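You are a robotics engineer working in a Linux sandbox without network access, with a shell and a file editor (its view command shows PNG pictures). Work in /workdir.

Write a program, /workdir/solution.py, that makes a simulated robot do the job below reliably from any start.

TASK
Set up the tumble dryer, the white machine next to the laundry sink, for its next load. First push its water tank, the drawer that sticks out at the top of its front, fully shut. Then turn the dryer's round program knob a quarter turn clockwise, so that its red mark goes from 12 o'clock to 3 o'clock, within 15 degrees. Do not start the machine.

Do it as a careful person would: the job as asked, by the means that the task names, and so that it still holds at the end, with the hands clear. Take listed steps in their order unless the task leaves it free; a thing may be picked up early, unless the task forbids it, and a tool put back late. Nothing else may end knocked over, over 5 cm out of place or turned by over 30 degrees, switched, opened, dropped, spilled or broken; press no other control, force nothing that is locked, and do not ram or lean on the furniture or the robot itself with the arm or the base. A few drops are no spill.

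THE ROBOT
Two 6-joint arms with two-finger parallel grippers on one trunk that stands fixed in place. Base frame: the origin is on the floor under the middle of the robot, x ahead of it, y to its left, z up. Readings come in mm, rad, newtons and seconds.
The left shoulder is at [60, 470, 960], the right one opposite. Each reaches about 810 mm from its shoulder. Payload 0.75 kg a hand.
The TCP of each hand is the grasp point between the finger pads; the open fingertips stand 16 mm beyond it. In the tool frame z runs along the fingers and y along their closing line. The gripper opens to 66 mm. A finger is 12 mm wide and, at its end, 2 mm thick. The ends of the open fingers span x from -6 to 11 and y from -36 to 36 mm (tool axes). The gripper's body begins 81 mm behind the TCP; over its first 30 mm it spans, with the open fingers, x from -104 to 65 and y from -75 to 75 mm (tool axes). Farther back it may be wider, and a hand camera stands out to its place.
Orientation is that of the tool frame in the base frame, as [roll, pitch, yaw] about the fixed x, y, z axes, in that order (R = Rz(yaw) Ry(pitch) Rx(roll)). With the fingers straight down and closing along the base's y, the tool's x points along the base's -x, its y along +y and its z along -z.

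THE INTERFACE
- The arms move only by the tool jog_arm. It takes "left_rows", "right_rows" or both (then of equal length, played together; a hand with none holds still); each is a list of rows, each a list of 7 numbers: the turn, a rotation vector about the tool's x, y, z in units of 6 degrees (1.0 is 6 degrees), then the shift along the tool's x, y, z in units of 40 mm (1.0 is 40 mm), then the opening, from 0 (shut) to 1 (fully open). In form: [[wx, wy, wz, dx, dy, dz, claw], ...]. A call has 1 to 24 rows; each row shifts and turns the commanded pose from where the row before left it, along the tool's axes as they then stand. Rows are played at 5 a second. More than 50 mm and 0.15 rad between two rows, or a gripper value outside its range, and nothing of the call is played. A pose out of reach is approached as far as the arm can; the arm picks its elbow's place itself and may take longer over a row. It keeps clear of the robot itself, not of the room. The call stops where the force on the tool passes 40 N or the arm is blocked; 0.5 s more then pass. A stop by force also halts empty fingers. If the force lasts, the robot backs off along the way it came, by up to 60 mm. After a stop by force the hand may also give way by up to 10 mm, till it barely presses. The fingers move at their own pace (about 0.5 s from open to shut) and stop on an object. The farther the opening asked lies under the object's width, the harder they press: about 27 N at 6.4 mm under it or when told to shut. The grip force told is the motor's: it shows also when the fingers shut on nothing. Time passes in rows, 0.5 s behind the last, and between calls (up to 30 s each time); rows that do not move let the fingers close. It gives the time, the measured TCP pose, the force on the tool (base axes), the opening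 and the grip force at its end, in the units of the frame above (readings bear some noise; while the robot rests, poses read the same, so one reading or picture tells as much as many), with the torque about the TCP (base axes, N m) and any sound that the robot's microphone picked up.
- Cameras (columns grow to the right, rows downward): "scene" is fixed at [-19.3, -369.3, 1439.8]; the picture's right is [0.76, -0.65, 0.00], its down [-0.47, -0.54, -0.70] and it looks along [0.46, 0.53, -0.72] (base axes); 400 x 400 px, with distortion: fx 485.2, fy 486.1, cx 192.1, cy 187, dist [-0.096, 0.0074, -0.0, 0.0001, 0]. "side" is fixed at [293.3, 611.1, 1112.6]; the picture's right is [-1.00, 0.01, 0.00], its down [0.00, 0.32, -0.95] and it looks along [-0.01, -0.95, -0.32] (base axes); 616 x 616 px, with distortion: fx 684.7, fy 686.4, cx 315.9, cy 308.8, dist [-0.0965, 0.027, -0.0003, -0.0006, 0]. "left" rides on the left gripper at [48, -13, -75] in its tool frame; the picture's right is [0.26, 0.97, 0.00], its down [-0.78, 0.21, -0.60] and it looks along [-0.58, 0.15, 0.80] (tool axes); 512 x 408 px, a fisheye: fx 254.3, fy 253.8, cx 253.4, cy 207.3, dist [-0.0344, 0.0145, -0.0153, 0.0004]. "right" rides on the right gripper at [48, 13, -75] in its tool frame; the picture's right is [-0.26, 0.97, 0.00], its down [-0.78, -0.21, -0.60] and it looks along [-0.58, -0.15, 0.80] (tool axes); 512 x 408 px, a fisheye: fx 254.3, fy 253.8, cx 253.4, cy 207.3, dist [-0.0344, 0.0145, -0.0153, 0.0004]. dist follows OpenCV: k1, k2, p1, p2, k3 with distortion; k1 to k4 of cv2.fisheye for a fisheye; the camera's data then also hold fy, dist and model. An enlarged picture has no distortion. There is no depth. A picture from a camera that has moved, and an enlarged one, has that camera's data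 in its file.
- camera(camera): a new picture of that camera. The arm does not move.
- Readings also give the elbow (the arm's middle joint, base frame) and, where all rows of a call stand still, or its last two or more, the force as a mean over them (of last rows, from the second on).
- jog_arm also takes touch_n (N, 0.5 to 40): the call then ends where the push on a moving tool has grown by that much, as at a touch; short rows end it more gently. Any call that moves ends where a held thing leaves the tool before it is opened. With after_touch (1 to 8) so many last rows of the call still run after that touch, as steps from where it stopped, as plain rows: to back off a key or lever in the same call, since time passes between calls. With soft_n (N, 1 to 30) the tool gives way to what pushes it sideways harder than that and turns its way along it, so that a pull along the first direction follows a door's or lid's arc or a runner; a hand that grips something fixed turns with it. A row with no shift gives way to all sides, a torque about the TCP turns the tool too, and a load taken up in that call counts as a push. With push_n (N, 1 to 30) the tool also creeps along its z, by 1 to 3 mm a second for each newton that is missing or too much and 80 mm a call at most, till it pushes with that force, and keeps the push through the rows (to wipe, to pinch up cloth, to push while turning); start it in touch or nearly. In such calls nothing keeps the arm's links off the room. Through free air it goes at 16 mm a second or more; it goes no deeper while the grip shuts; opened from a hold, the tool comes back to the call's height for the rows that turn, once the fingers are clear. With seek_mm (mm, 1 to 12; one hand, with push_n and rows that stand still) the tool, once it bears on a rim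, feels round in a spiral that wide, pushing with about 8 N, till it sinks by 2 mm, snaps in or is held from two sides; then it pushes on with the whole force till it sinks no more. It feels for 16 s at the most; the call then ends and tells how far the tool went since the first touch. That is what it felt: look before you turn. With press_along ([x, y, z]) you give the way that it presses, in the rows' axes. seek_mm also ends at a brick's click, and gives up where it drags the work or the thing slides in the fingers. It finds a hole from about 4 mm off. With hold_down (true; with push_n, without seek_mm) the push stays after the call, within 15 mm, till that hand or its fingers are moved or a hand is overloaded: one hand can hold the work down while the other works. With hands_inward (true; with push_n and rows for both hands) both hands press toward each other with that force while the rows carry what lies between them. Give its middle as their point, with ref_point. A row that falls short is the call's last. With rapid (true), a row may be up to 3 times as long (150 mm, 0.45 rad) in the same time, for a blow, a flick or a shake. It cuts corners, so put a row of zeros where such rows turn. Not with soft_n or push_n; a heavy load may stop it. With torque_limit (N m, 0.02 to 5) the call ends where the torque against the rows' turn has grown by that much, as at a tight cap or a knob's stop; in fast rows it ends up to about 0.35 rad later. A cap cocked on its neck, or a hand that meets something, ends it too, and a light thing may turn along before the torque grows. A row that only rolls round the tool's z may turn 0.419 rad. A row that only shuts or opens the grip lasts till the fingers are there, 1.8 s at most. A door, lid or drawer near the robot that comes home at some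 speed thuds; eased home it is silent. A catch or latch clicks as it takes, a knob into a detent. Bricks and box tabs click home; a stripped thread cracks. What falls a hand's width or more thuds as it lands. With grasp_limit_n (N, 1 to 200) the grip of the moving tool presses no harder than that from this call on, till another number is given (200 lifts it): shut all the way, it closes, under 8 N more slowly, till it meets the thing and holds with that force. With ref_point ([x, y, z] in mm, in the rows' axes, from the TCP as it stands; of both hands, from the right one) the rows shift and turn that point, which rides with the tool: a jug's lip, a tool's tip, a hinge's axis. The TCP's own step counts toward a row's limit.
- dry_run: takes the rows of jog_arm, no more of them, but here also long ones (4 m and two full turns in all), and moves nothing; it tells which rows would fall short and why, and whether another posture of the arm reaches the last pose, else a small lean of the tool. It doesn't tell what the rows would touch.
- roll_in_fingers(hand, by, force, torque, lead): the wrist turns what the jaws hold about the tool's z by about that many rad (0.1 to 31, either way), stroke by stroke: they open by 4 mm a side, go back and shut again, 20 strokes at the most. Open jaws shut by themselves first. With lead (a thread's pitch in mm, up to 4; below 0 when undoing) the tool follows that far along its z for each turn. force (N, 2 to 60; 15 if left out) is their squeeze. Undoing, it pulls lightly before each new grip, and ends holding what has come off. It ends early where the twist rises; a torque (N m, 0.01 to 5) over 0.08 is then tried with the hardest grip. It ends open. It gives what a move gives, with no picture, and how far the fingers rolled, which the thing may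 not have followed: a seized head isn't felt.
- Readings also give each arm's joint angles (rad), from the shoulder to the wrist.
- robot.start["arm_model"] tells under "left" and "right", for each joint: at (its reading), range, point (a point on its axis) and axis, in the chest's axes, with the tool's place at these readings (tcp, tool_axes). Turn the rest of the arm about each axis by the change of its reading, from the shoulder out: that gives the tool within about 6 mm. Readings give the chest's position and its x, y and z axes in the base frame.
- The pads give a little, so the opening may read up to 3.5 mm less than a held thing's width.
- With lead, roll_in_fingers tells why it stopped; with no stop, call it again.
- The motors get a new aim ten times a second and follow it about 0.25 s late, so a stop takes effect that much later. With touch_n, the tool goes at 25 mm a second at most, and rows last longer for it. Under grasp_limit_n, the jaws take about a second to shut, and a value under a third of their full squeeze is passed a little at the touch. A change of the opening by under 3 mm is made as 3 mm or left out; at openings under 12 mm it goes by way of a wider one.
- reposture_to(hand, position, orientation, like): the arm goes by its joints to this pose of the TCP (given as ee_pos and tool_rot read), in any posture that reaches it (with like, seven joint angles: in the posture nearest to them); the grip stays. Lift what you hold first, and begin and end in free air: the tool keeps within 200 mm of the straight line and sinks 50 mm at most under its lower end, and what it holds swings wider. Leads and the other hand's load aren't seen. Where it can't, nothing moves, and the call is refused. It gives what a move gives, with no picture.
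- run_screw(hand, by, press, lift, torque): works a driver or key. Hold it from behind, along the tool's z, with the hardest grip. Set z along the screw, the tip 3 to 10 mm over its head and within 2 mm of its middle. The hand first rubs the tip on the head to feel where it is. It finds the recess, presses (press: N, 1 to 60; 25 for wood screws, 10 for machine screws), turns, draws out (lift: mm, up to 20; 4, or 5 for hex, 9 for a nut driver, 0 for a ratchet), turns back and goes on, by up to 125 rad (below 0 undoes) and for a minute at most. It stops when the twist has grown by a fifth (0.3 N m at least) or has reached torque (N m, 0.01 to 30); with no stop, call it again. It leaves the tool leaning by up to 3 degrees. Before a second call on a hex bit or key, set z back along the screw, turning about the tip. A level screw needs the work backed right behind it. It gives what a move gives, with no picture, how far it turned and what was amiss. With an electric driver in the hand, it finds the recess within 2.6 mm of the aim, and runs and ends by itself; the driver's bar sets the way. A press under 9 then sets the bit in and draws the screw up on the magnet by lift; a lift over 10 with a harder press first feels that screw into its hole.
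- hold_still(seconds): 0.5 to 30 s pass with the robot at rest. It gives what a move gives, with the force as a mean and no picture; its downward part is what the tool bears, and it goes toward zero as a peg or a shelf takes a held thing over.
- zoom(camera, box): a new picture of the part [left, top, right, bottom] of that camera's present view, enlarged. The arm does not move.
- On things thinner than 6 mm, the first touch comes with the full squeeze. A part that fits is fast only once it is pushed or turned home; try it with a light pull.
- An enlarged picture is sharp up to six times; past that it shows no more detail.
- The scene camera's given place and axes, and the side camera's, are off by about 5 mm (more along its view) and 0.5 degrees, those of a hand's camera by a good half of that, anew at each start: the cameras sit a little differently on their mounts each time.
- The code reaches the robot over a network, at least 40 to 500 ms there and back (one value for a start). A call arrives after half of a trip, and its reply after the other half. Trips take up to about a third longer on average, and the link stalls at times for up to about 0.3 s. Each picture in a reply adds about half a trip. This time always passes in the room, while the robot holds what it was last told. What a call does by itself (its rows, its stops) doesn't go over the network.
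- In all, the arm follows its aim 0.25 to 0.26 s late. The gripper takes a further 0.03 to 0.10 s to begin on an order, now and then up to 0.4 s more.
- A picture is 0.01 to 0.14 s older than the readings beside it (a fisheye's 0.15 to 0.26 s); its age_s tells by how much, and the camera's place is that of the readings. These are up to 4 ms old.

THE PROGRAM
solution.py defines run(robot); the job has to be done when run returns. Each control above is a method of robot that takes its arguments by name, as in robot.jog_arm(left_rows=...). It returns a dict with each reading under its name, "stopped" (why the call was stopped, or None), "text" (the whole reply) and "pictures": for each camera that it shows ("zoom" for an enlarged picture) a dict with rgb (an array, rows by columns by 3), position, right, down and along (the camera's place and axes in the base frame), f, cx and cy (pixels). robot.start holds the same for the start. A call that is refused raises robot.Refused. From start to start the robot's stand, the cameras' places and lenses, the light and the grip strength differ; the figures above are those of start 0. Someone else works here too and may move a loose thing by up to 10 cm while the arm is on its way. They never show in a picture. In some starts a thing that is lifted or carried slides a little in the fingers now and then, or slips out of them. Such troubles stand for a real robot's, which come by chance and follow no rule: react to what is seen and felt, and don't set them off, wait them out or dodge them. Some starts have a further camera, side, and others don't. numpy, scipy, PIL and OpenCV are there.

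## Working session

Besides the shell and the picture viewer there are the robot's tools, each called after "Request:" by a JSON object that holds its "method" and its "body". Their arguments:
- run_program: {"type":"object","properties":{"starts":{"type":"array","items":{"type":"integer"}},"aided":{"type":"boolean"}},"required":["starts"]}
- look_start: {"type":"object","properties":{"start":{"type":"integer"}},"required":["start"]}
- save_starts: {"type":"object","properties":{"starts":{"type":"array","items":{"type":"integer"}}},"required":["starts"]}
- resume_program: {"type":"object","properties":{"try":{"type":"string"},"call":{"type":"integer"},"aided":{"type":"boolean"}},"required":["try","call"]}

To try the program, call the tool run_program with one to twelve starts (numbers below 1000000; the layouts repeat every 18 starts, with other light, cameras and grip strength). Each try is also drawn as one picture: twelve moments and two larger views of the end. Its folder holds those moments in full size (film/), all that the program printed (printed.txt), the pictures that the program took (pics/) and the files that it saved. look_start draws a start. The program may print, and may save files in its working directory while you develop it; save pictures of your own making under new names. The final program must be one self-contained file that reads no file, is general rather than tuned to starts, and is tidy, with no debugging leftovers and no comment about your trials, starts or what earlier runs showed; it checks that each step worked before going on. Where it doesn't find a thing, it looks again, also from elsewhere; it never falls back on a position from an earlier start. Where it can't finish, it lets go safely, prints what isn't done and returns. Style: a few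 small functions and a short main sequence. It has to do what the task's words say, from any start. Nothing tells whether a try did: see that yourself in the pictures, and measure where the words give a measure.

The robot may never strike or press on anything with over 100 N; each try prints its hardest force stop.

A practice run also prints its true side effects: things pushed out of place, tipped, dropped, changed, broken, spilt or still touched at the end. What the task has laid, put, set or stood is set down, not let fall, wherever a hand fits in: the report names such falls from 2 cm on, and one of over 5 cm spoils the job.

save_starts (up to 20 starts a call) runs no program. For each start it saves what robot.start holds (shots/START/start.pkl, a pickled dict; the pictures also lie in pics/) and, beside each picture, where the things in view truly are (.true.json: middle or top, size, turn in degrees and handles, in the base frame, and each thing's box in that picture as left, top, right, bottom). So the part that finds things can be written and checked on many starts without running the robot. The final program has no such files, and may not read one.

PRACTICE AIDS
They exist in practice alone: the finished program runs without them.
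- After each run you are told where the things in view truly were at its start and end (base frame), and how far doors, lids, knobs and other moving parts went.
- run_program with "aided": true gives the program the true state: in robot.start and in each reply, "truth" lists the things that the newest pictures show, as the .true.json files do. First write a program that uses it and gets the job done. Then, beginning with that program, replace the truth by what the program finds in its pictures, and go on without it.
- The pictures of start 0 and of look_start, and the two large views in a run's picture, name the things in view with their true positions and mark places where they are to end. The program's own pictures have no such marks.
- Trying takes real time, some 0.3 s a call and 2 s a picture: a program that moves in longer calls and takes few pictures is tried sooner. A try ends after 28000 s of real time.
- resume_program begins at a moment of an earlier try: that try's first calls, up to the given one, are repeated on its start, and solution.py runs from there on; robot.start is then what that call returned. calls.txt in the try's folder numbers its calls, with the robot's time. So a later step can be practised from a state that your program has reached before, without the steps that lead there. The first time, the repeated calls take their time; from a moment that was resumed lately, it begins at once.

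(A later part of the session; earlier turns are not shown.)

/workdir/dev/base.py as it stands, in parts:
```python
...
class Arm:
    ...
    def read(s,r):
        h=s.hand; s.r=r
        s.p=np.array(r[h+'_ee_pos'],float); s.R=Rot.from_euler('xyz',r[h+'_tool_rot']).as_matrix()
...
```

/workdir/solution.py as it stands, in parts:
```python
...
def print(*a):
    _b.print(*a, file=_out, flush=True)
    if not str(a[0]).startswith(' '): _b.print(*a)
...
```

```bash
cd /workdir && grep -v "# DEBUG" dev/main.py > solution.py && python - <<'EOF'
import glob,re
for d in sorted(glob.glob('runs/009_start*')):
    t=open(d+'/debug.txt').read()
    f=[(float(a),float(b)) for a,b in re.findall(r'fit ([\d.]+) ([\d.]+)',t)]
    print(d[9:],'far',min(min(x) for x in f[:5]+f[8:]),'close',min(min(x) for x in f[5:8]),'fing',min(map(float,re.findall(r'fingers .*\] ([\d.]+)',t))),re.findall(r'TANK (.*)',t),re.findall(r'MARK (\S+)',t),re.findall(r'miss (.*)',t)[1:],re.findall(r'pushed to (.*)',t))
EOF
sed -n 1,148p solution.py
```

```text
start10810 far 0.9 close 0.75 fing 0.82 ['119 0.73 0.45', '0 0.86 0.28'] ['0', '90'] ['[-2.1  0.2 -1.6]', '[-1.4  0.4  0.6]'] ['[ -6.8 181.6  16.1]']
start12611 far 0.81 close 0.82 fing 0.84 ['118 0.74 0.29', '0 0.85 0.27'] ['0', '90'] ['[-1.4  1.2 -0.9]', '[-1.6  0.6  1.1]'] ['[-10.5 182.3  16.6]']
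start14412 far 0.91 close 0.76 fing 0.82 ['119 0.78 0.28', '0 0.87 0.26'] ['0', '90'] ['[-1.5 -0.8 -0.5]', '[-0.8  0.1  0.6]'] ['[ -9.  185.   15.1]']
start1801 far 0.88 close 0.78 fing 0.81 ['118 0.77 0.43', '0 0.91 0.28'] ['0', '90'] ['[ 0.9 -3.9  2.6]', '[-1.3 -1.1  2.6]'] ['[ -8.9 180.8  16.6]']
start3602 far 0.9 close 0.75 fing 0.79 ['119 0.74 0.29', '0 0.85 0.28'] ['0', '90'] ['[-1.7 -1.5  1.6]', '[-2.  -1.2  0.3]'] ['[ -8.  183.8  15.5]']
start5404 far 0.9 close 0.87 fing 0.81 ['119 0.78 0.45', '0 0.91 0.27'] ['0', '90'] ['[-0.4  0.7 -1.9]', '[-1.8 -2.1  1.9]'] ['[ -9.8 181.6  14.8]']
start7206 far 0.89 close 0.89 fing 0.81 ['119 0.73 0.32', '1 0.92 0.28'] ['0', '90'] ['[-3.4 -0.8 -1. ]', '[-1.   0.6  0.2]'] ['[ -7.5 182.8  14.6]']
start9007 far 0.88 close 0.83 fing 0.81 ['119 0.74 0.43', '0 0.86 0.28'] ['0', '90'] ['[ 0.8 -2.2  3.6]', '[-1.1 -0.8  1.9]'] ['[ -6.9 182.2  14.7]']
"""Shut the tumble dryer's water tank, then turn its program knob from 12 to 3 o'clock.

Each hand fits the edges of the dryer's front to its own camera's picture and moves relative to
what it sees. Poses are 4 x 4 matrices; lengths are in mm and angles in degrees. The dryer's frame
lies at the foot of the knob, with x into the machine, y to the left and z up.
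"""
from itertools import chain, takewhile

import cv2
import numpy as np
from numpy.linalg import inv, norm
from scipy.ndimage import gaussian_filter1d, map_coordinates
from scipy.spatial.transform import Rotation


class Unfinished(Exception):
    """A step of the job could not be done."""


# ---------------------------------------------------------------- geometry

def pose(position, turn=Rotation.identity()):
    matrix = np.eye(4)
    matrix[:3, :3], matrix[:3, 3] = turn.as_matrix(), position
    return matrix


def placed(frame, points):
    return np.asarray(points) @ frame[:3, :3].T + frame[:3, 3]


def aim(position, down, roll=0):
    """Tool pose with the fingertips at position, pointing along x and so many degrees down."""
    return pose(position, Rotation.from_euler("YZ", [90 + down, roll], degrees=True)) @ pose(-TIPS)


def arc(centre, radius, angles):
    """Points on a circle on the dryer's front, by their angle clockwise from 12 o'clock."""
    angles = np.radians(angles)
    return centre + radius * np.c_[0 * angles, -np.sin(angles), np.cos(angles)]


def outline(paths, spacing):
    """Short dashes along paths that run with the dark side on their right, as [start, end] points."""
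    dashes = []
    for path in map(np.array, paths):
        for a, b in zip(path, path[1:]):
            count = max(1, int(norm(b - a) / spacing))
            dashes += [[a + (b - a) * (i + end) / count for end in (0.5, 0.6)] for i in range(count)]
    return np.array(dashes)


# The gripper in the tool frame: the point between the fingertips and the open fingers' outlines.
TIPS = np.array([3.5, 0, 15])
FINGER = np.array([[-12.9, 36.2, -21], [-0.9, 33.1, 14.8], [9.3, 33.2, 14.9], [14.9, 45.7, -13]])
FINGERS = [FINGER, FINGER[::-1] * [1, -1, 1]]
FINGER_EDGES = outline(FINGERS, 2.5)

# The dryer's shape in its own frame, with the tank shut.
KNOB_FACE, FACE_RADIUS, KNOB_WIDTH = np.array([-22, 0, 0]), 20.1, 50
KNOB_EDGES = outline([arc(KNOB_FACE, FACE_RADIUS, np.arange(0, 361, 5))], 5)
DISPLAY = [[-1.7, -130, 34.7], [-1.7, -279, 34.7], [-1.7, -279, 4.4], [-1.7, -130, 4.4]]
FRONT_EDGES = np.concatenate([KNOB_EDGES, outline([
    [[2.3, -285, 49.2], [2.3, 65, 49.2]],                       # control panel, top
    [[1.8, 73.8, 42], [1.8, 73.8, -38]],                        # control panel, left
    [[-2.5, 65, -44.7], [-2.5, -285, -44.7]],                   # control panel, bottom
    DISPLAY + DISPLAY[:1],
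    arc([5.2, -4.5, -337.5], 233.4, np.arange(-50, 51, 2)),     # door seal
], 7)])
TANK_MIDDLE, FLUSH = 184, 4
TANK_TOP = [[10, 105, 47.4], [10, 265, 47.4]]
TANK_HANDLE = [[-30, 125, -10], [-5, 125, -8], [-5, 243, -8], [-30, 243, -10]]
TANK_EDGES = outline([TANK_TOP, TANK_HANDLE + TANK_HANDLE[:1]], 5)


# ---------------------------------------------------------------- pictures

def project(picture, points):
    """Pixels of base-frame points in a hand camera's fisheye picture."""
    x, y, z = ((points - picture["position"]) @ picture[axis] for axis in ("right", "down", "along"))
    radius = np.hypot(x, y) + 1e-9
    angle = np.arctan2(radius, z)
    scale = angle * np.polyval([*picture["dist"][::-1], 1], angle ** 2) / radius
    return np.stack([picture["cx"] + picture["f"] * x * scale, picture["cy"] + picture["fy"] * y * scale], axis=-1)


def sample(image, pixels):
    return map_coordinates(image.astype(np.float32), [pixels[..., 1], pixels[..., 0]], order=1)


def clear_view(picture, tool):
    """Mask of the pixels that lie within the lens's circle and beside the open fingers."""
    mask = np.zeros(picture["rgb"].shape[:2], np.uint8)
    cv2.circle(mask, (int(picture["cx"]), int(picture["cy"])), int(picture["f"]), 1, -1)
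    for finger in FINGERS:
        a, b, c, d = project(picture, placed(tool, finger))
        cv2.fillPoly(mask, [np.int32([b + 9 * (a - b), b, c, c + 9 * (d - c)])], 0)
    return cv2.erode(mask, np.ones((7, 7), np.uint8))


def find_edges(picture, dashes, window):
    """The strongest dark-to-light step across each dash: its pixel, its direction and its strength."""
    start, end = project(picture, dashes).swapaxes(0, 1)
    across = (end - start)[:, ::-1] * [1, -1] / norm(end - start, axis=1, keepdims=True)
    pixels = start[:, None] + np.arange(-window - 2, window + 2.1, 0.25)[:, None] * across[:, None]
    profiles = np.sqrt(sample(picture["grey"], pixels))
    steps = gaussian_filter1d(profiles, 3, order=1) * 4 * (sample(picture["clear"], pixels) > 0.9)
    rows, best = np.arange(len(dashes)), steps[:, 8:-8].argmax(axis=1) + 8
    return pixels[rows, best], across, steps[rows, best]


def fit(picture, dashes, guess, slack):
    """Move a model until its edges lie on the picture's; slack is how far off (mm, degrees) it may be.

    Gives its pose and, for each dash, whether it is in view and whether it lies on an edge.
    """
    def moved(change):
        return guess @ pose(change[:3], Rotation.from_rotvec(change[3:], degrees=True))

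    def gaps(change):
        return ((project(picture, placed(moved(change), dashes[:, 0])) - pixels) * across).sum(axis=1)

    change, stiffness = np.zeros(6), np.diag(np.repeat(slack, 3) ** -2.0)
    for window in (18, 16, 14, 10, 7, 5, 3):
        pixels, across, strength = find_edges(picture, placed(moved(change), dashes), window)
        slopes = np.array([gaps(change + nudge) - gaps(change) for nudge in 0.01 * np.eye(6)]) / 0.01
        for _ in range(5):
            weighted = slopes * (strength > 0.2) / (1 + (gaps(change) * 5 / window) ** 2)
            change -= np.linalg.solve(weighted @ slopes.T + stiffness, weighted @ gaps(change) + stiffness @ change)
    in_view = sample(picture["clear"], project(picture, placed(moved(change), dashes[:, 0]))) > 0.9
    return moved(change), in_view, in_view & (strength > 0.2) & (np.abs(gaps(change)) < 1.5)


def redness(rgb):
    """How purely red each pixel is, with the picture's colour cast taken out."""
    logs = np.log(cv2.GaussianBlur(np.float32(rgb), (0, 0), 0.8) + 15)
    red, green, blue = np.moveaxis(logs - np.percentile(logs, 85, axis=(0, 1)), -1, 0)
    return red - green - np.abs(green - blue)


def knob_guesses(picture):
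    """Dryer poses from the round, dark faces with some red on them ahead of the camera, best first."""
    focal = 200
    left, up = np.meshgrid(np.arange(120, -300, -1), np.arange(80, -220, -1))
    rays = np.stack([np.full_like(left, focal), left, up], axis=-1)
    pixels = project(picture, picture["position"] + rays)
    slope = np.gradient(cv2.GaussianBlur(sample(picture["grey"], pixels), (0, 0), 1))
    slope /= np.hypot(*slope) + 3
```

```bash
cd /workdir && diff <(grep -v "# DEBUG" dev/main.py) solution.py && echo same && cat solution.py
```

```text
same
"""Shut the tumble dryer's water tank, then turn its program knob from 12 to 3 o'clock.

Each hand fits the edges of the dryer's front to its own camera's picture and moves relative to
what it sees. Poses are 4 x 4 matrices; lengths are in mm and angles in degrees. The dryer's frame
lies at the foot of the knob, with x into the machine, y to the left and z up.
"""
from itertools import chain, takewhile

import cv2
import numpy as np
from numpy.linalg import inv, norm
from scipy.ndimage import gaussian_filter1d, map_coordinates
from scipy.spatial.transform import Rotation


class Unfinished(Exception):
    """A step of the job could not be done."""


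# ---------------------------------------------------------------- geometry

def pose(position, turn=Rotation.identity()):
    matrix = np.eye(4)
    matrix[:3, :3], matrix[:3, 3] = turn.as_matrix(), position
    return matrix


def placed(frame, points):
    return np.asarray(points) @ frame[:3, :3].T + frame[:3, 3]


def aim(position, down, roll=0):
    """Tool pose with the fingertips at position, pointing along x and so many degrees down."""
    return pose(position, Rotation.from_euler("YZ", [90 + down, roll], degrees=True)) @ pose(-TIPS)


def arc(centre, radius, angles):
    """Points on a circle on the dryer's front, by their angle clockwise from 12 o'clock."""
    angles = np.radians(angles)
    return centre + radius * np.c_[0 * angles, -np.sin(angles), np.cos(angles)]


def outline(paths, spacing):
    """Short dashes along paths that run with the dark side on their right, as [start, end] points."""
    dashes = []
    for path in map(np.array, paths):
        for a, b in zip(path, path[1:]):
            count = max(1, int(norm(b - a) / spacing))
            dashes += [[a + (b - a) * (i + end) / count for end in (0.5, 0.6)] for i in range(count)]
    return np.array(dashes)


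# The gripper in the tool frame: the point between the fingertips and the open fingers' outlines.
TIPS = np.array([3.5, 0, 15])
FINGER = np.array([[-12.9, 36.2, -21], [-0.9, 33.1, 14.8], [9.3, 33.2, 14.9], [14.9, 45.7, -13]])
FINGERS = [FINGER, FINGER[::-1] * [1, -1, 1]]
FINGER_EDGES = outline(FINGERS, 2.5)

# The dryer's shape in its own frame, with the tank shut.
KNOB_FACE, FACE_RADIUS, KNOB_WIDTH = np.array([-22, 0, 0]), 20.1, 50
KNOB_EDGES = outline([arc(KNOB_FACE, FACE_RADIUS, np.arange(0, 361, 5))], 5)
DISPLAY = [[-1.7, -130, 34.7], [-1.7, -279, 34.7], [-1.7, -279, 4.4], [-1.7, -130, 4.4]]
FRONT_EDGES = np.concatenate([KNOB_EDGES, outline([
    [[2.3, -285, 49.2], [2.3, 65, 49.2]],                       # control panel, top
    [[1.8, 73.8, 42], [1.8, 73.8, -38]],                        # control panel, left
    [[-2.5, 65, -44.7], [-2.5, -285, -44.7]],                   # control panel, bottom
    DISPLAY + DISPLAY[:1],
    arc([5.2, -4.5, -337.5], 233.4, np.arange(-50, 51, 2)),     # door seal
], 7)])
TANK_MIDDLE, FLUSH = 184, 4
TANK_TOP = [[10, 105, 47.4], [10, 265, 47.4]]
TANK_HANDLE = [[-30, 125, -10], [-5, 125, -8], [-5, 243, -8], [-30, 243, -10]]
TANK_EDGES = outline([TANK_TOP, TANK_HANDLE + TANK_HANDLE[:1]], 5)


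# ---------------------------------------------------------------- pictures

def project(picture, points):
    """Pixels of base-frame points in a hand camera's fisheye picture."""
    x, y, z = ((points - picture["position"]) @ picture[axis] for axis in ("right", "down", "along"))
    radius = np.hypot(x, y) + 1e-9
    angle = np.arctan2(radius, z)
    scale = angle * np.polyval([*picture["dist"][::-1], 1], angle ** 2) / radius
    return np.stack([picture["cx"] + picture["f"] * x * scale, picture["cy"] + picture["fy"] * y * scale], axis=-1)


def sample(image, pixels):
    return map_coordinates(image.astype(np.float32), [pixels[..., 1], pixels[..., 0]], order=1)


def clear_view(picture, tool):
    """Mask of the pixels that lie within the lens's circle and beside the open fingers."""
    mask = np.zeros(picture["rgb"].shape[:2], np.uint8)
    cv2.circle(mask, (int(picture["cx"]), int(picture["cy"])), int(picture["f"]), 1, -1)
    for finger in FINGERS:
        a, b, c, d = project(picture, placed(tool, finger))
        cv2.fillPoly(mask, [np.int32([b + 9 * (a - b), b, c, c + 9 * (d - c)])], 0)
    return cv2.erode(mask, np.ones((7, 7), np.uint8))


def find_edges(picture, dashes, window):
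    """The strongest dark-to-light step across each dash: its pixel, its direction and its strength."""
    start, end = project(picture, dashes).swapaxes(0, 1)
    across = (end - start)[:, ::-1] * [1, -1] / norm(end - start, axis=1, keepdims=True)
    pixels = start[:, None] + np.arange(-window - 2, window + 2.1, 0.25)[:, None] * across[:, None]
    profiles = np.sqrt(sample(picture["grey"], pixels))
    steps = gaussian_filter1d(profiles, 3, order=1) * 4 * (sample(picture["clear"], pixels) > 0.9)
    rows, best = np.arange(len(dashes)), steps[:, 8:-8].argmax(axis=1) + 8
    return pixels[rows, best], across, steps[rows, best]


def fit(picture, dashes, guess, slack):
    """Move a model until its edges lie on the picture's; slack is how far off (mm, degrees) it may be.

    Gives its pose and, for each dash, whether it is in view and whether it lies on an edge.
    """
    def moved(change):
        return guess @ pose(change[:3], Rotation.from_rotvec(change[3:], degrees=True))

    def gaps(change):
        return ((project(picture, placed(moved(change), dashes[:, 0])) - pixels) * across).sum(axis=1)

    change, stiffness = np.zeros(6), np.diag(np.repeat(slack, 3) ** -2.0)
    for window in (18, 16, 14, 10, 7, 5, 3):
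        pixels, across, strength = find_edges(picture, placed(moved(change), dashes), window)
        slopes = np.array([gaps(change + nudge) - gaps(change) for nudge in 0.01 * np.eye(6)]) / 0.01
        for _ in range(5):
            weighted = slopes * (strength > 0.2) / (1 + (gaps(change) * 5 / window) ** 2)
            change -= np.linalg.solve(weighted @ slopes.T + stiffness, weighted @ gaps(change) + stiffness @ change)
    in_view = sample(picture["clear"], project(picture, placed(moved(change), dashes[:, 0]))) > 0.9
    return moved(change), in_view, in_view & (strength > 0.2) & (np.abs(gaps(change)) < 1.5)


def redness(rgb):
    """How purely red each pixel is, with the picture's colour cast taken out."""
    logs = np.log(cv2.GaussianBlur(np.float32(rgb), (0, 0), 0.8) + 15)
    red, green, blue = np.moveaxis(logs - np.percentile(logs, 85, axis=(0, 1)), -1, 0)
    return red - green - np.abs(green - blue)


def knob_guesses(picture):
    """Dryer poses from the round, dark faces with some red on them ahead of the camera, best first."""
    focal = 200
    left, up = np.meshgrid(np.arange(120, -300, -1), np.arange(80, -220, -1))
    rays = np.stack([np.full_like(left, focal), left, up], axis=-1)
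    pixels = project(picture, picture["position"] + rays)
    slope = np.gradient(cv2.GaussianBlur(sample(picture["grey"], pixels), (0, 0), 1))
    slope /= np.hypot(*slope) + 3
    red = np.uint8(sample(redness(picture["rgb"]), pixels) > 0.15)
    offsets, guesses = np.mgrid[-60:61, -60:61], []
    for radius in np.geomspace(11, 55, 34):
        ring = np.exp(-(np.hypot(*offsets) - radius) ** 2)
        score = sum(cv2.filter2D(part, -1, ring * offset / radius / ring.sum()) for part, offset in zip(slope, offsets))
        score *= cv2.dilate(red, np.ones((int(radius) * 2 - 1,) * 2))
        ray = rays.reshape(-1, 3)[score.argmax()]
        guesses.append((score.max(), picture["position"] + ray * FACE_RADIUS / radius))
    guesses.sort(key=lambda guess: -guess[0])
    for _, face in guesses[:3]:
        for roll in (0, -6, 6):
            yield pose(face - KNOB_FACE, Rotation.from_euler("x", roll, degrees=True))


def locate_dryer(picture, guesses, share):
    """The first guess, refined, for which that share of both the knob's and the front's edges fit; else None."""
    for guess in guesses:
        dryer, in_view, matched = fit(picture, FRONT_EDGES, guess, (10, 3))
        if matched[:len(KNOB_EDGES)].mean() > share and matched.sum() > share * in_view.sum():
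            return dryer
    return None


def tank_gap(picture, dryer):
    """How far the tank stands out of the dryer's front; None if the picture doesn't show it."""
    def match(gap):
        dashes = placed(dryer, TANK_EDGES - [gap, 0, 0])
        pixels, _, strength = find_edges(picture, dashes, 8)
        misses = norm(pixels - project(picture, dashes[:, 0]), axis=1)
        return np.mean((strength > 0.15) * np.exp(-(misses / 3) ** 2))

    gap = max(range(-10, 200), key=match)
    return gap if match(gap) > 0.55 else None


def mark_angle(picture, dryer):
    """Where the knob's red mark points, clockwise from 12 o'clock; None if the picture doesn't show it."""
    angles = np.arange(-90, 270)
    face = np.array([arc(KNOB_FACE, radius, angles) for radius in range(11, 20)])
    red = sample(redness(picture["rgb"]), project(picture, placed(dryer, face))).mean(axis=0)
    red = gaussian_filter1d(red, 3, mode="wrap")
    return angles[red.argmax()] if red.max() - np.median(red) > 0.15 else None


# ---------------------------------------------------------------- arms

class Hand:
    """One arm: its latest readings, the clicks heard while it moved and where its camera last saw the dryer."""

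    def __init__(self, robot, side):
        self.robot, self.side, self.reply = robot, side, robot.start
        self.claw, self.clicks, self.dryer = 1.0, 0, None
        self.mount, self.mount_match = np.zeros(3), 0.7

    @property
    def tool(self):
        turn = Rotation.from_euler("xyz", self.reply[self.side + "_tool_rot"])
        return pose(self.reply[self.side + "_ee_pos"], turn)

    def rows_to(self, target, step):
        """Jog rows along the straight line to a tool pose, of at most step mm or degrees each."""
        change = inv(self.tool) @ target
        shift, turn = change[:3, 3], Rotation.from_matrix(change[:3, :3]).as_rotvec(degrees=True)
        count = int(max(norm(shift) / step, norm(turn) / min(step, 6))) + 1
        return [[*turn / count / 6, *Rotation.from_rotvec(-turn * i / count, degrees=True).apply(shift / count / 40),
                 self.claw] for i in range(count)]

    def move(self, target, step=20, **limits):
        """Go straight to a tool pose and settle there. Gives whether nothing stopped the arm."""
        rows = np.array(self.rows_to(target, step) + [[0] * 6 + [self.claw]] * 2).tolist()
        for first in range(0, len(rows), 24):
            self.reply = self.robot.jog_arm(**{self.side + "_rows": rows[first:first + 24]}, **limits)
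            self.clicks += self.reply["text"].count("click")
            if self.reply["stopped"]:
                return False
        return True

    def travel(self, target):
        """Go to a tool pose through what should be free air."""
        if not self.move(target):
            raise Unfinished(f"something is in the {self.side} arm's way")

    def park(self):
        """Wait above the work and out of the other arm's way."""
        self.travel(aim([300, {"left": 200, "right": -290}[self.side], 955], 70))

    def grip(self, claw):
        """Open (1) or shut (0) the fingers. Gives the opening that they reach."""
        self.claw = claw
        self.move(self.tool)
        return self.reply[self.side + "_opening"]

    def picture(self):
        """A picture whose camera place is corrected by where it shows the open fingers."""
        picture = dict(self.robot.camera(camera=self.side)["pictures"][self.side])
        picture["grey"] = picture["rgb"] @ [0.1, 0.4, 0.5]
        picture["clear"] = np.ones(picture["rgb"].shape[:2])
        seen, _, matched = fit(picture, FINGER_EDGES, self.tool @ pose(self.mount), (5, 0.1))
        if matched.mean() > self.mount_match:
            self.mount, self.mount_match = (inv(self.tool) @ seen)[:3, 3], matched.mean()
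        picture["position"] = picture["position"] - self.tool[:3, :3] @ self.mount
        picture["clear"] = clear_view(picture, self.tool)
        return picture

    def look(self, close=False):
        """Find the dryer in a new picture. Gives the picture, or None if the dryer isn't in it.

        Close up, where the hand shades the knob, it is only followed from where it was last seen.
        """
        picture = self.picture()
        last_seen = [] if self.dryer is None else [self.dryer]
        if close:
            dryer = locate_dryer(picture, last_seen, 0.5)
        else:
            dryer = locate_dryer(picture, chain(last_seen, knob_guesses(picture)), 0.73)
        if dryer is None:
            return None
        self.dryer = dryer
        return picture

    def find_dryer(self):
        """Look for the dryer's front from a distance, from other places too if need be."""
        y = {"left": -45, "right": -170}[self.side]
        for aside, z, down in ((0, 890, 45), (-40, 905, 53), (40, 880, 36), (-80, 890, 45), (80, 905, 48)):
            self.travel(aim([298, y + aside, z], down))
            if self.look() is not None:
                return
        raise Unfinished(f"the {self.side} camera can't find the dryer")

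    def measure(self, read, view):
        """Read something off the dryer from a pose in its frame, and from beside that if need be."""
        for shift in ([0, 0, 0], [0, -25, 15], [0, 25, 15], [-20, 0, 30]):
            self.travel(self.dryer @ pose(shift) @ view)
            picture = self.look()
            value = None if picture is None else read(picture, self.dryer)
            if value is not None:
                return value
        raise Unfinished(f"the {self.side} camera can't make out the {read.__name__.replace('_', ' ')}")

    def steer(self, target, tolerance):
        """Bring the fingertips to a pose in the dryer's frame by sight. Gives whether they got there."""
        for _ in range(6):
            if not self.move(self.dryer @ target, 6) or self.look(close=True) is None:
                return False
            miss = placed(inv(self.dryer @ target) @ self.tool, TIPS) - TIPS
            if np.abs(miss).max() < tolerance:
                return True
        return False


# ---------------------------------------------------------------- the job

def push_tank(hand, gap, force):
    """Push the tank's front above its handle with the fingertips, ease it home with that force and back off."""
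    upright = Rotation.align_vectors([[0, 0, 1]], [hand.dryer[:3, 2]])[0]
    dryer = pose(hand.tool[:3, 3], upright) @ pose(-hand.tool[:3, 3]) @ hand.dryer

    def go(x, z, step, **limits):
        return hand.move(dryer @ aim([x, TANK_MIDDLE, z], 57), step, **limits)

    hand.claw = 0.05
    if go(-gap - 50, 85, 20) and go(-gap - 50, 20, 10):
        go(-40, 20, 10, touch_n=35)
        go(25, 20, 3, touch_n=force)
    hand.move(pose(dryer[:3, :3] @ [-45, 0, 30]) @ hand.tool, 10)
    hand.claw = 1


def shut_tank(hand):
    """Push the tank in, harder each time, until its catch has clicked and a picture shows it flush."""
    view = aim([-165, 112, 118], 45)
    hand.find_dryer()
    gap = hand.measure(tank_gap, view)
    for force in (12, 18, 30):
        push_tank(hand, gap, force)
        gap = hand.measure(tank_gap, view)
        if hand.clicks and gap <= FLUSH:
            break
    if gap > FLUSH:
        raise Unfinished(f"the tank still stands {gap} mm out")


def twist_knob(hand, turn):
    """Lower the open fingers round the knob, grip it, turn it clockwise, let go and draw back."""
    way = [(aim([-34, 0, 4], 22, -20), 8),
           (aim([-11, 0, 3], 0, -25), 6),
           (aim([-6, 0, 0], 0, -25 - max(turn, 0)), 3.5)]
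    reached = list(takewhile(lambda stage: hand.steer(*stage), way))
    if len(reached) == len(way) and abs(hand.grip(0) - KNOB_WIDTH) < 4:
        roll = Rotation.from_euler("z", turn, degrees=True)
        hand.move(hand.tool @ pose(TIPS, roll) @ pose(-TIPS), 5, torque_limit=1)
    hand.grip(1)
    for target, _ in reversed(reached[:2]):
        hand.move(hand.dryer @ target, 6)


def set_knob(hand):
    """Turn the knob until a picture shows its mark at 3 o'clock."""
    view = aim([-75, 0, 25], 35, -10)
    hand.find_dryer()
    angle = hand.measure(mark_angle, view)
    for _ in range(4):
        twist_knob(hand, np.clip(90 - angle, -95, 95))
        angle = hand.measure(mark_angle, view)
        if abs(angle - 90) <= 8:
            return
    raise Unfinished(f"the red mark stands {angle} degrees from 12 o'clock")


def run(robot):
    left, right = Hand(robot, "left"), Hand(robot, "right")
    undone = "shutting the tank and turning the knob"
    try:
        right.park()
        shut_tank(left)
        undone = "turning the knob"
        left.park()
        set_knob(right)
        undone = "taking the hand away"
        right.park()
        print("The tank is shut and the knob's mark is at 3 o'clock.")
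    except (Unfinished, robot.Refused) as trouble:
        print(f"Not done: {undone}, because {trouble}.")
        left.grip(1)
        right.grip(1)
```

Request:
{"method": "run_program", "body": {"starts": [18000,19803,21605,23408,25209,27013,28814,30615,32416,34217,36001,37802]}}

```text
start 18000: the program ran to its end; ended at 65 s after 31 calls; force stops 0; side effects: none; picture: runs/010_start18000/film.png
truly, at the start (base frame, mm): tumble dryer water tank middle [453.0, 28.0, 768.0], slid to 120.0 (shut 0.0, open 200.0); tumble dryer program dial middle [479.0, -157.0, 776.0], turned to -0.0 degrees (shut 0.0, open 315.0); lint brush middle [503.0, -360.0, 864.0], turned -90.0 degrees; first yellow clothespin arm middle [543.0, -189.0, 855.0], turned to -0.0 degrees (shut 0.0, open 19.0); clothespin middle [553.0, -185.0, 855.0], turned 11.0 degrees; tumble dryer power button middle [477.0, -312.0, 760.0], slid to -0.0 (shut 0.0, open 2.0); first red clothespin arm middle [621.0, -210.0, 855.0], turned to -0.0 degrees (shut 0.0, open 19.0); clothespin middle [623.0, -200.0, 855.0], turned 66.0 degrees; tumble dryer start button middle [470.0, -417.0, 760.0], slid to -0.0 (shut 0.0, open 2.0); clothespin middle [706.0, -226.0, 855.0], turned 121.0 degrees; first blue clothespin arm middle [712.0, -234.0, 855.0], turned to -0.0 degrees (shut 0.0, open 19.0); washing machine start button middle [529.0, 195.0, 760.0], slid to -0.0 (shut 0.0, open 2.0); laundry pod middle [641.0, 221.0, 863.0], turned -94.0 degrees; laundry pod middle [644.0, 265.0, 863.0], turned -102.0 degrees; washing machine power button middle [536.0, 300.0, 760.0], slid to -0.0 (shut 0.0, open 2.0); washcloth middle [694.0, -27.0, 853.0], its own corners [[579.0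, 82.0, 853.0], [582.0, -136.0, 853.0], [802.0, -133.0, 853.0], [799.0, 85.0, 853.0]], 100% lying open
truly, at the end (base frame, mm): tumble dryer water tank middle [573.0, 21.0, 768.0], slid to -0.0 (shut 0.0, open 200.0); tumble dryer program dial middle [479.0, -157.0, 776.0], turned to 89.7 degrees (shut 0.0, open 315.0); lint brush middle [503.0, -360.0, 864.0], turned -90.0 degrees; tumble dryer power button middle [477.0, -312.0, 760.0], slid to -0.0 (shut 0.0, open 2.0); first yellow clothespin arm middle [543.0, -189.0, 855.0], turned to -0.0 degrees (shut 0.0, open 19.0); tumble dryer start button middle [470.0, -417.0, 760.0], slid to -0.0 (shut 0.0, open 2.0); clothespin middle [553.0, -185.0, 855.0], turned 11.0 degrees; washing machine start button middle [529.0, 195.0, 760.0], slid to -0.0 (shut 0.0, open 2.0); washing machine power button middle [536.0, 300.0, 760.0], slid to -0.0 (shut 0.0, open 2.0); first red clothespin arm middle [621.0, -210.0, 855.0], turned to -0.0 degrees (shut 0.0, open 19.0); clothespin middle [623.0, -200.0, 855.0], turned 66.0 degrees; laundry pod middle [641.0, 221.0, 863.0], turned -94.0 degrees; laundry pod middle [644.0, 265.0, 863.0], turned -102.0 degrees; laundry pod middle [685.0, 218.0, 863.0], turned -102.0 degrees; washing machine program dial middle [538.0, 455.0, 776.0], turned to -0.0 degrees (shut 0.0, open 315.0); laundry pod middle [688.0, 262.0, 863.0], turned -86.0 degrees
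truly, parts that move: tumble dryer water tank slides from 0 (shut) to 200 (open) mm: 120 at the start, -0 to 120 on the way, -0 at the end; tumble dryer program dial turns from 0 (shut) to 315 (open) degrees: -0 at the start, -0 to 89.7 on the way, 89.7 at the end; first yellow clothespin arm turns from 0 (shut) to 19 (open) degrees: -0 at the start, -0 to -0 on the way, -0 at the end; tumble dryer power button slides from 0 (shut) to 2 (open) mm: -0 at the start, -0 to -0 on the way, -0 at the end; first red clothespin arm turns from 0 (shut) to 19 (open) degrees: -0 at the start, -0 to -0 on the way, -0 at the end; tumble dryer start button slides from 0 (shut) to 2 (open) mm: -0 at the start, -0 to -0 on the way, -0 at the end; first blue clothespin arm turns from 0 (shut) to 19 (open) degrees: -0 at the start, -0 to -0 on the way, -0 at the end; washing machine start button slides from 0 (shut) to 2 (open) mm: -0 at the start, -0 to -0 on the way, -0 at the end
The tank is shut and the knob's mark is at 3 o'clock.

start 19803: the program ran to its end; ended at 74 s after 31 calls; force stops 0; side effects: none; picture: runs/010_start19803/film.png
truly, at the start (base frame, mm): tumble dryer water tank middle [460.0, 55.0, 768.0], slid to 120.0 (shut 0.0, open 200.0); tumble dryer program dial middle [501.0, -128.0, 776.0], turned to -0.0 degrees (shut 0.0, open 315.0); washing machine start button middle [522.0, 228.0, 760.0], slid to -0.0 (shut 0.0, open 2.0); lint brush middle [543.0, -328.0, 864.0], turned -85.0 degrees; laundry pod middle [631.0, 263.0, 863.0], turned -89.0 degrees; washing machine power button middle [519.0, 333.0, 760.0], slid to -0.0 (shut 0.0, open 2.0); first yellow clothespin arm middle [568.0, -154.0, 855.0], turned to -0.0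 degrees (shut 0.0, open 19.0); clothespin middle [577.0, -149.0, 855.0], turned 16.0 degrees; laundry pod middle [630.0, 307.0, 863.0], turned -97.0 degrees; tumble dryer power button middle [513.0, -282.0, 760.0], slid to -0.0 (shut 0.0, open 2.0); laundry pod middle [675.0, 264.0, 863.0], turned -97.0 degrees; laundry pod middle [674.0, 308.0, 863.0], turned -81.0 degrees; tumble dryer start button middle [515.0, -387.0, 760.0], slid to -0.0 (shut 0.0, open 2.0); pod dish middle [697.0, 287.0, 859.0], turned -89.0 degrees; washcloth middle [705.0, 20.0, 853.0], its own corners [[580.0, 120.0, 853.0], [603.0, -97.0, 853.0], [822.0, -76.0, 853.0], [800.0, 141.0, 853.0]], 100% lying open; first red clothespin arm middle [647.0, -168.0, 855.0], turned to -0.0 degrees (shut 0.0, open 19.0)
truly, at the end (base frame, mm): tumble dryer water tank middle [580.0, 58.0, 768.0], slid to -0.0 (shut 0.0, open 200.0); tumble dryer program dial middle [501.0, -128.0, 776.0], turned to 89.8 degrees (shut 0.0, open 315.0); lint brush middle [543.0, -328.0, 864.0], turned -85.0 degrees; tumble dryer power button middle [513.0, -282.0, 760.0], slid to -0.0 (shut 0.0, open 2.0); washing machine start button middle [522.0, 228.0, 760.0], slid to -0.0 (shut 0.0, open 2.0); tumble dryer start button middle [515.0, -387.0, 760.0], slid to -0.0 (shut 0.0, open 2.0); first yellow clothespin arm middle [568.0, -154.0, 855.0], turned to -0.0 degrees (shut 0.0, open 19.0); clothespin middle [577.0, -149.0, 855.0], turned 16.0 degrees; washing machine power button middle [519.0, 333.0, 760.0], slid to -0.0 (shut 0.0, open 2.0); first red clothespin arm middle [647.0, -168.0, 855.0], turned to -0.0 degrees (shut 0.0, open 19.0); clothespin middle [649.0, -158.0, 855.0], turned 71.0 degrees; washing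 machine program dial middle [508.0, 488.0, 776.0], turned to -0.0 degrees (shut 0.0, open 315.0); pod dish middle [697.0, 287.0, 859.0], turned -89.0 degrees
truly, parts that move: tumble dryer water tank slides from 0 (shut) to 200 (open) mm: 120 at the start, -0 to 120 on the way, -0 at the end; tumble dryer program dial turns from 0 (shut) to 315 (open) degrees: -0 at the start, -0 to 89.8 on the way, 89.8 at the end; washing machine start button slides from 0 (shut) to 2 (open) mm: -0 at the start, -0 to -0 on the way, -0 at the end; washing machine power button slides from 0 (shut) to 2 (open) mm: -0 at the start, -0 to -0 on the way, -0 at the end; first yellow clothespin arm turns from 0 (shut) to 19 (open) degrees: -0 at the start, -0 to -0 on the way, -0 at the end; tumble dryer power button slides from 0 (shut) to 2 (open) mm: -0 at the start, -0 to -0 on the way, -0 at the end; tumble dryer start button slides from 0 (shut) to 2 (open) mm: -0 at the start, -0 to -0 on the way, -0 at the end; first red clothespin arm turns from 0 (shut) to 19 (open) degrees: -0 at the start, -0 to -0 on the way, -0 at the end
The tank is shut and the knob's mark is at 3 o'clock.

start 21605: the program ran to its end; ended at 68 s after 31 calls; force stops 0; side effects: none; picture: runs/010_start21605/film.png
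truly, at the start (base frame, mm): tumble dryer water tank middle [395.0, 61.0, 768.0], slid to 120.0 (shut 0.0, open 200.0); tumble dryer program dial middle [432.0, -122.0, 776.0], turned to -0.0 degrees (shut 0.0, open 315.0); lint brush middle [469.0, -323.0, 864.0], turned -86.0 degrees; tumble dryer power button middle [440.0, -277.0, 760.0], slid to -0.0 (shut 0.0, open 2.0); first yellow clothespin arm middle [499.0, -150.0, 855.0], turned to -0.0 degrees (shut 0.0, open 19.0); first red clothespin arm middle [577.0, -166.0, 855.0], turned to -0.0 degrees (shut 0.0, open 19.0); clothespin middle [508.0, -146.0, 855.0], turned 15.0 degrees; tumble dryer start button middle [441.0, -382.0, 760.0], slid to -0.0 (shut 0.0, open 2.0); clothespin middle [579.0, -156.0, 855.0], turned 70.0 degrees; first blue clothespin arm middle [670.0, -184.0, 855.0], turned to -0.0 degrees (shut 0.0, open 19.0); clothespin middle [663.0, -177.0, 855.0], turned 125.0 degrees; washing machine start button middle [460.0, 233.0, 760.0], slid to -0.0 (shut 0.0, open 2.0); laundry pod middle [570.0, 266.0, 863.0], turned -90.0 degrees; lint screen middle [757.0, -317.0, 930.0], turned -90.0 degrees; laundry pod middle [570.0, 310.0, 863.0], turned -98.0 degrees; laundry pod middle [614.0, 266.0, 863.0], turned -98.0 degrees
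truly, at the end (base frame, mm): tumble dryer water tank middle [515.0, 61.0, 768.0], slid to -0.0 (shut 0.0, open 200.0); tumble dryer program dial middle [432.0, -122.0, 776.0], turned to 89.9 degrees (shut 0.0, open 315.0); lint brush middle [469.0, -323.0, 864.0], turned -86.0 degrees; tumble dryer power button middle [440.0, -277.0, 760.0], slid to -0.0 (shut 0.0, open 2.0); first yellow clothespin arm middle [499.0, -150.0, 855.0], turned to -0.0 degrees (shut 0.0, open 19.0); washing machine start button middle [460.0, 233.0, 760.0], slid to -0.0 (shut 0.0, open 2.0); tumble dryer start button middle [441.0, -382.0, 760.0], slid to -0.0 (shut 0.0, open 2.0); clothespin middle [508.0, -146.0, 855.0], turned 15.0 degrees; laundry pod middle [570.0, 266.0, 863.0], turned -90.0 degrees; washing machine power button middle [460.0, 338.0, 760.0], slid to -0.0 (shut 0.0, open 2.0); laundry pod middle [570.0, 310.0, 863.0], turned -98.0 degrees; first red clothespin arm middle [577.0, -166.0, 855.0], turned to -0.0 degrees (shut 0.0, open 19.0); clothespin middle [579.0, -156.0, 855.0], turned 70.0 degrees; laundry pod middle [614.0, 266.0, 863.0], turned -98.0 degrees; pod dish middle [636.0, 288.0, 859.0], turned -90.0 degrees; laundry pod middle [658.0, 266.0, 863.0], turned -82.0 degrees
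truly, parts that move: tumble dryer water tank slides from 0 (shut) to 200 (open) mm: 120 at the start, -0 to 120 on the way, -0 at the end; tumble dryer program dial turns from 0 (shut) to 315 (open) degrees: -0 at the start, -0 to 89.9 on the way, 89.9 at the end; tumble dryer power button slides from 0 (shut) to 2 (open) mm: -0 at the start, -0 to -0 on the way, -0 at the end; first yellow clothespin arm turns from 0 (shut) to 19 (open) degrees: -0 at the start, -0 to -0 on the way, -0 at the end; first red clothespin arm turns from 0 (shut) to 19 (open) degrees: -0 at the start, -0 to -0 on the way, -0 at the end; tumble dryer start button slides from 0 (shut) to 2 (open) mm: -0 at the start, -0 to -0 on the way, -0 at the end; first blue clothespin arm turns from 0 (shut) to 19 (open) degrees: -0 at the start, -0 to -0 on the way, -0 at the end; washing machine start button slides from 0 (shut) to 2 (open) mm: -0 at the start, -0 to -0 on the way, -0 at the end
The tank is shut and the knob's mark is at 3 o'clock.

start 23408: the program ran to its end; ended at 64 s after 31 calls; force stops 0; side effects: none; picture: runs/010_start23408/film.png
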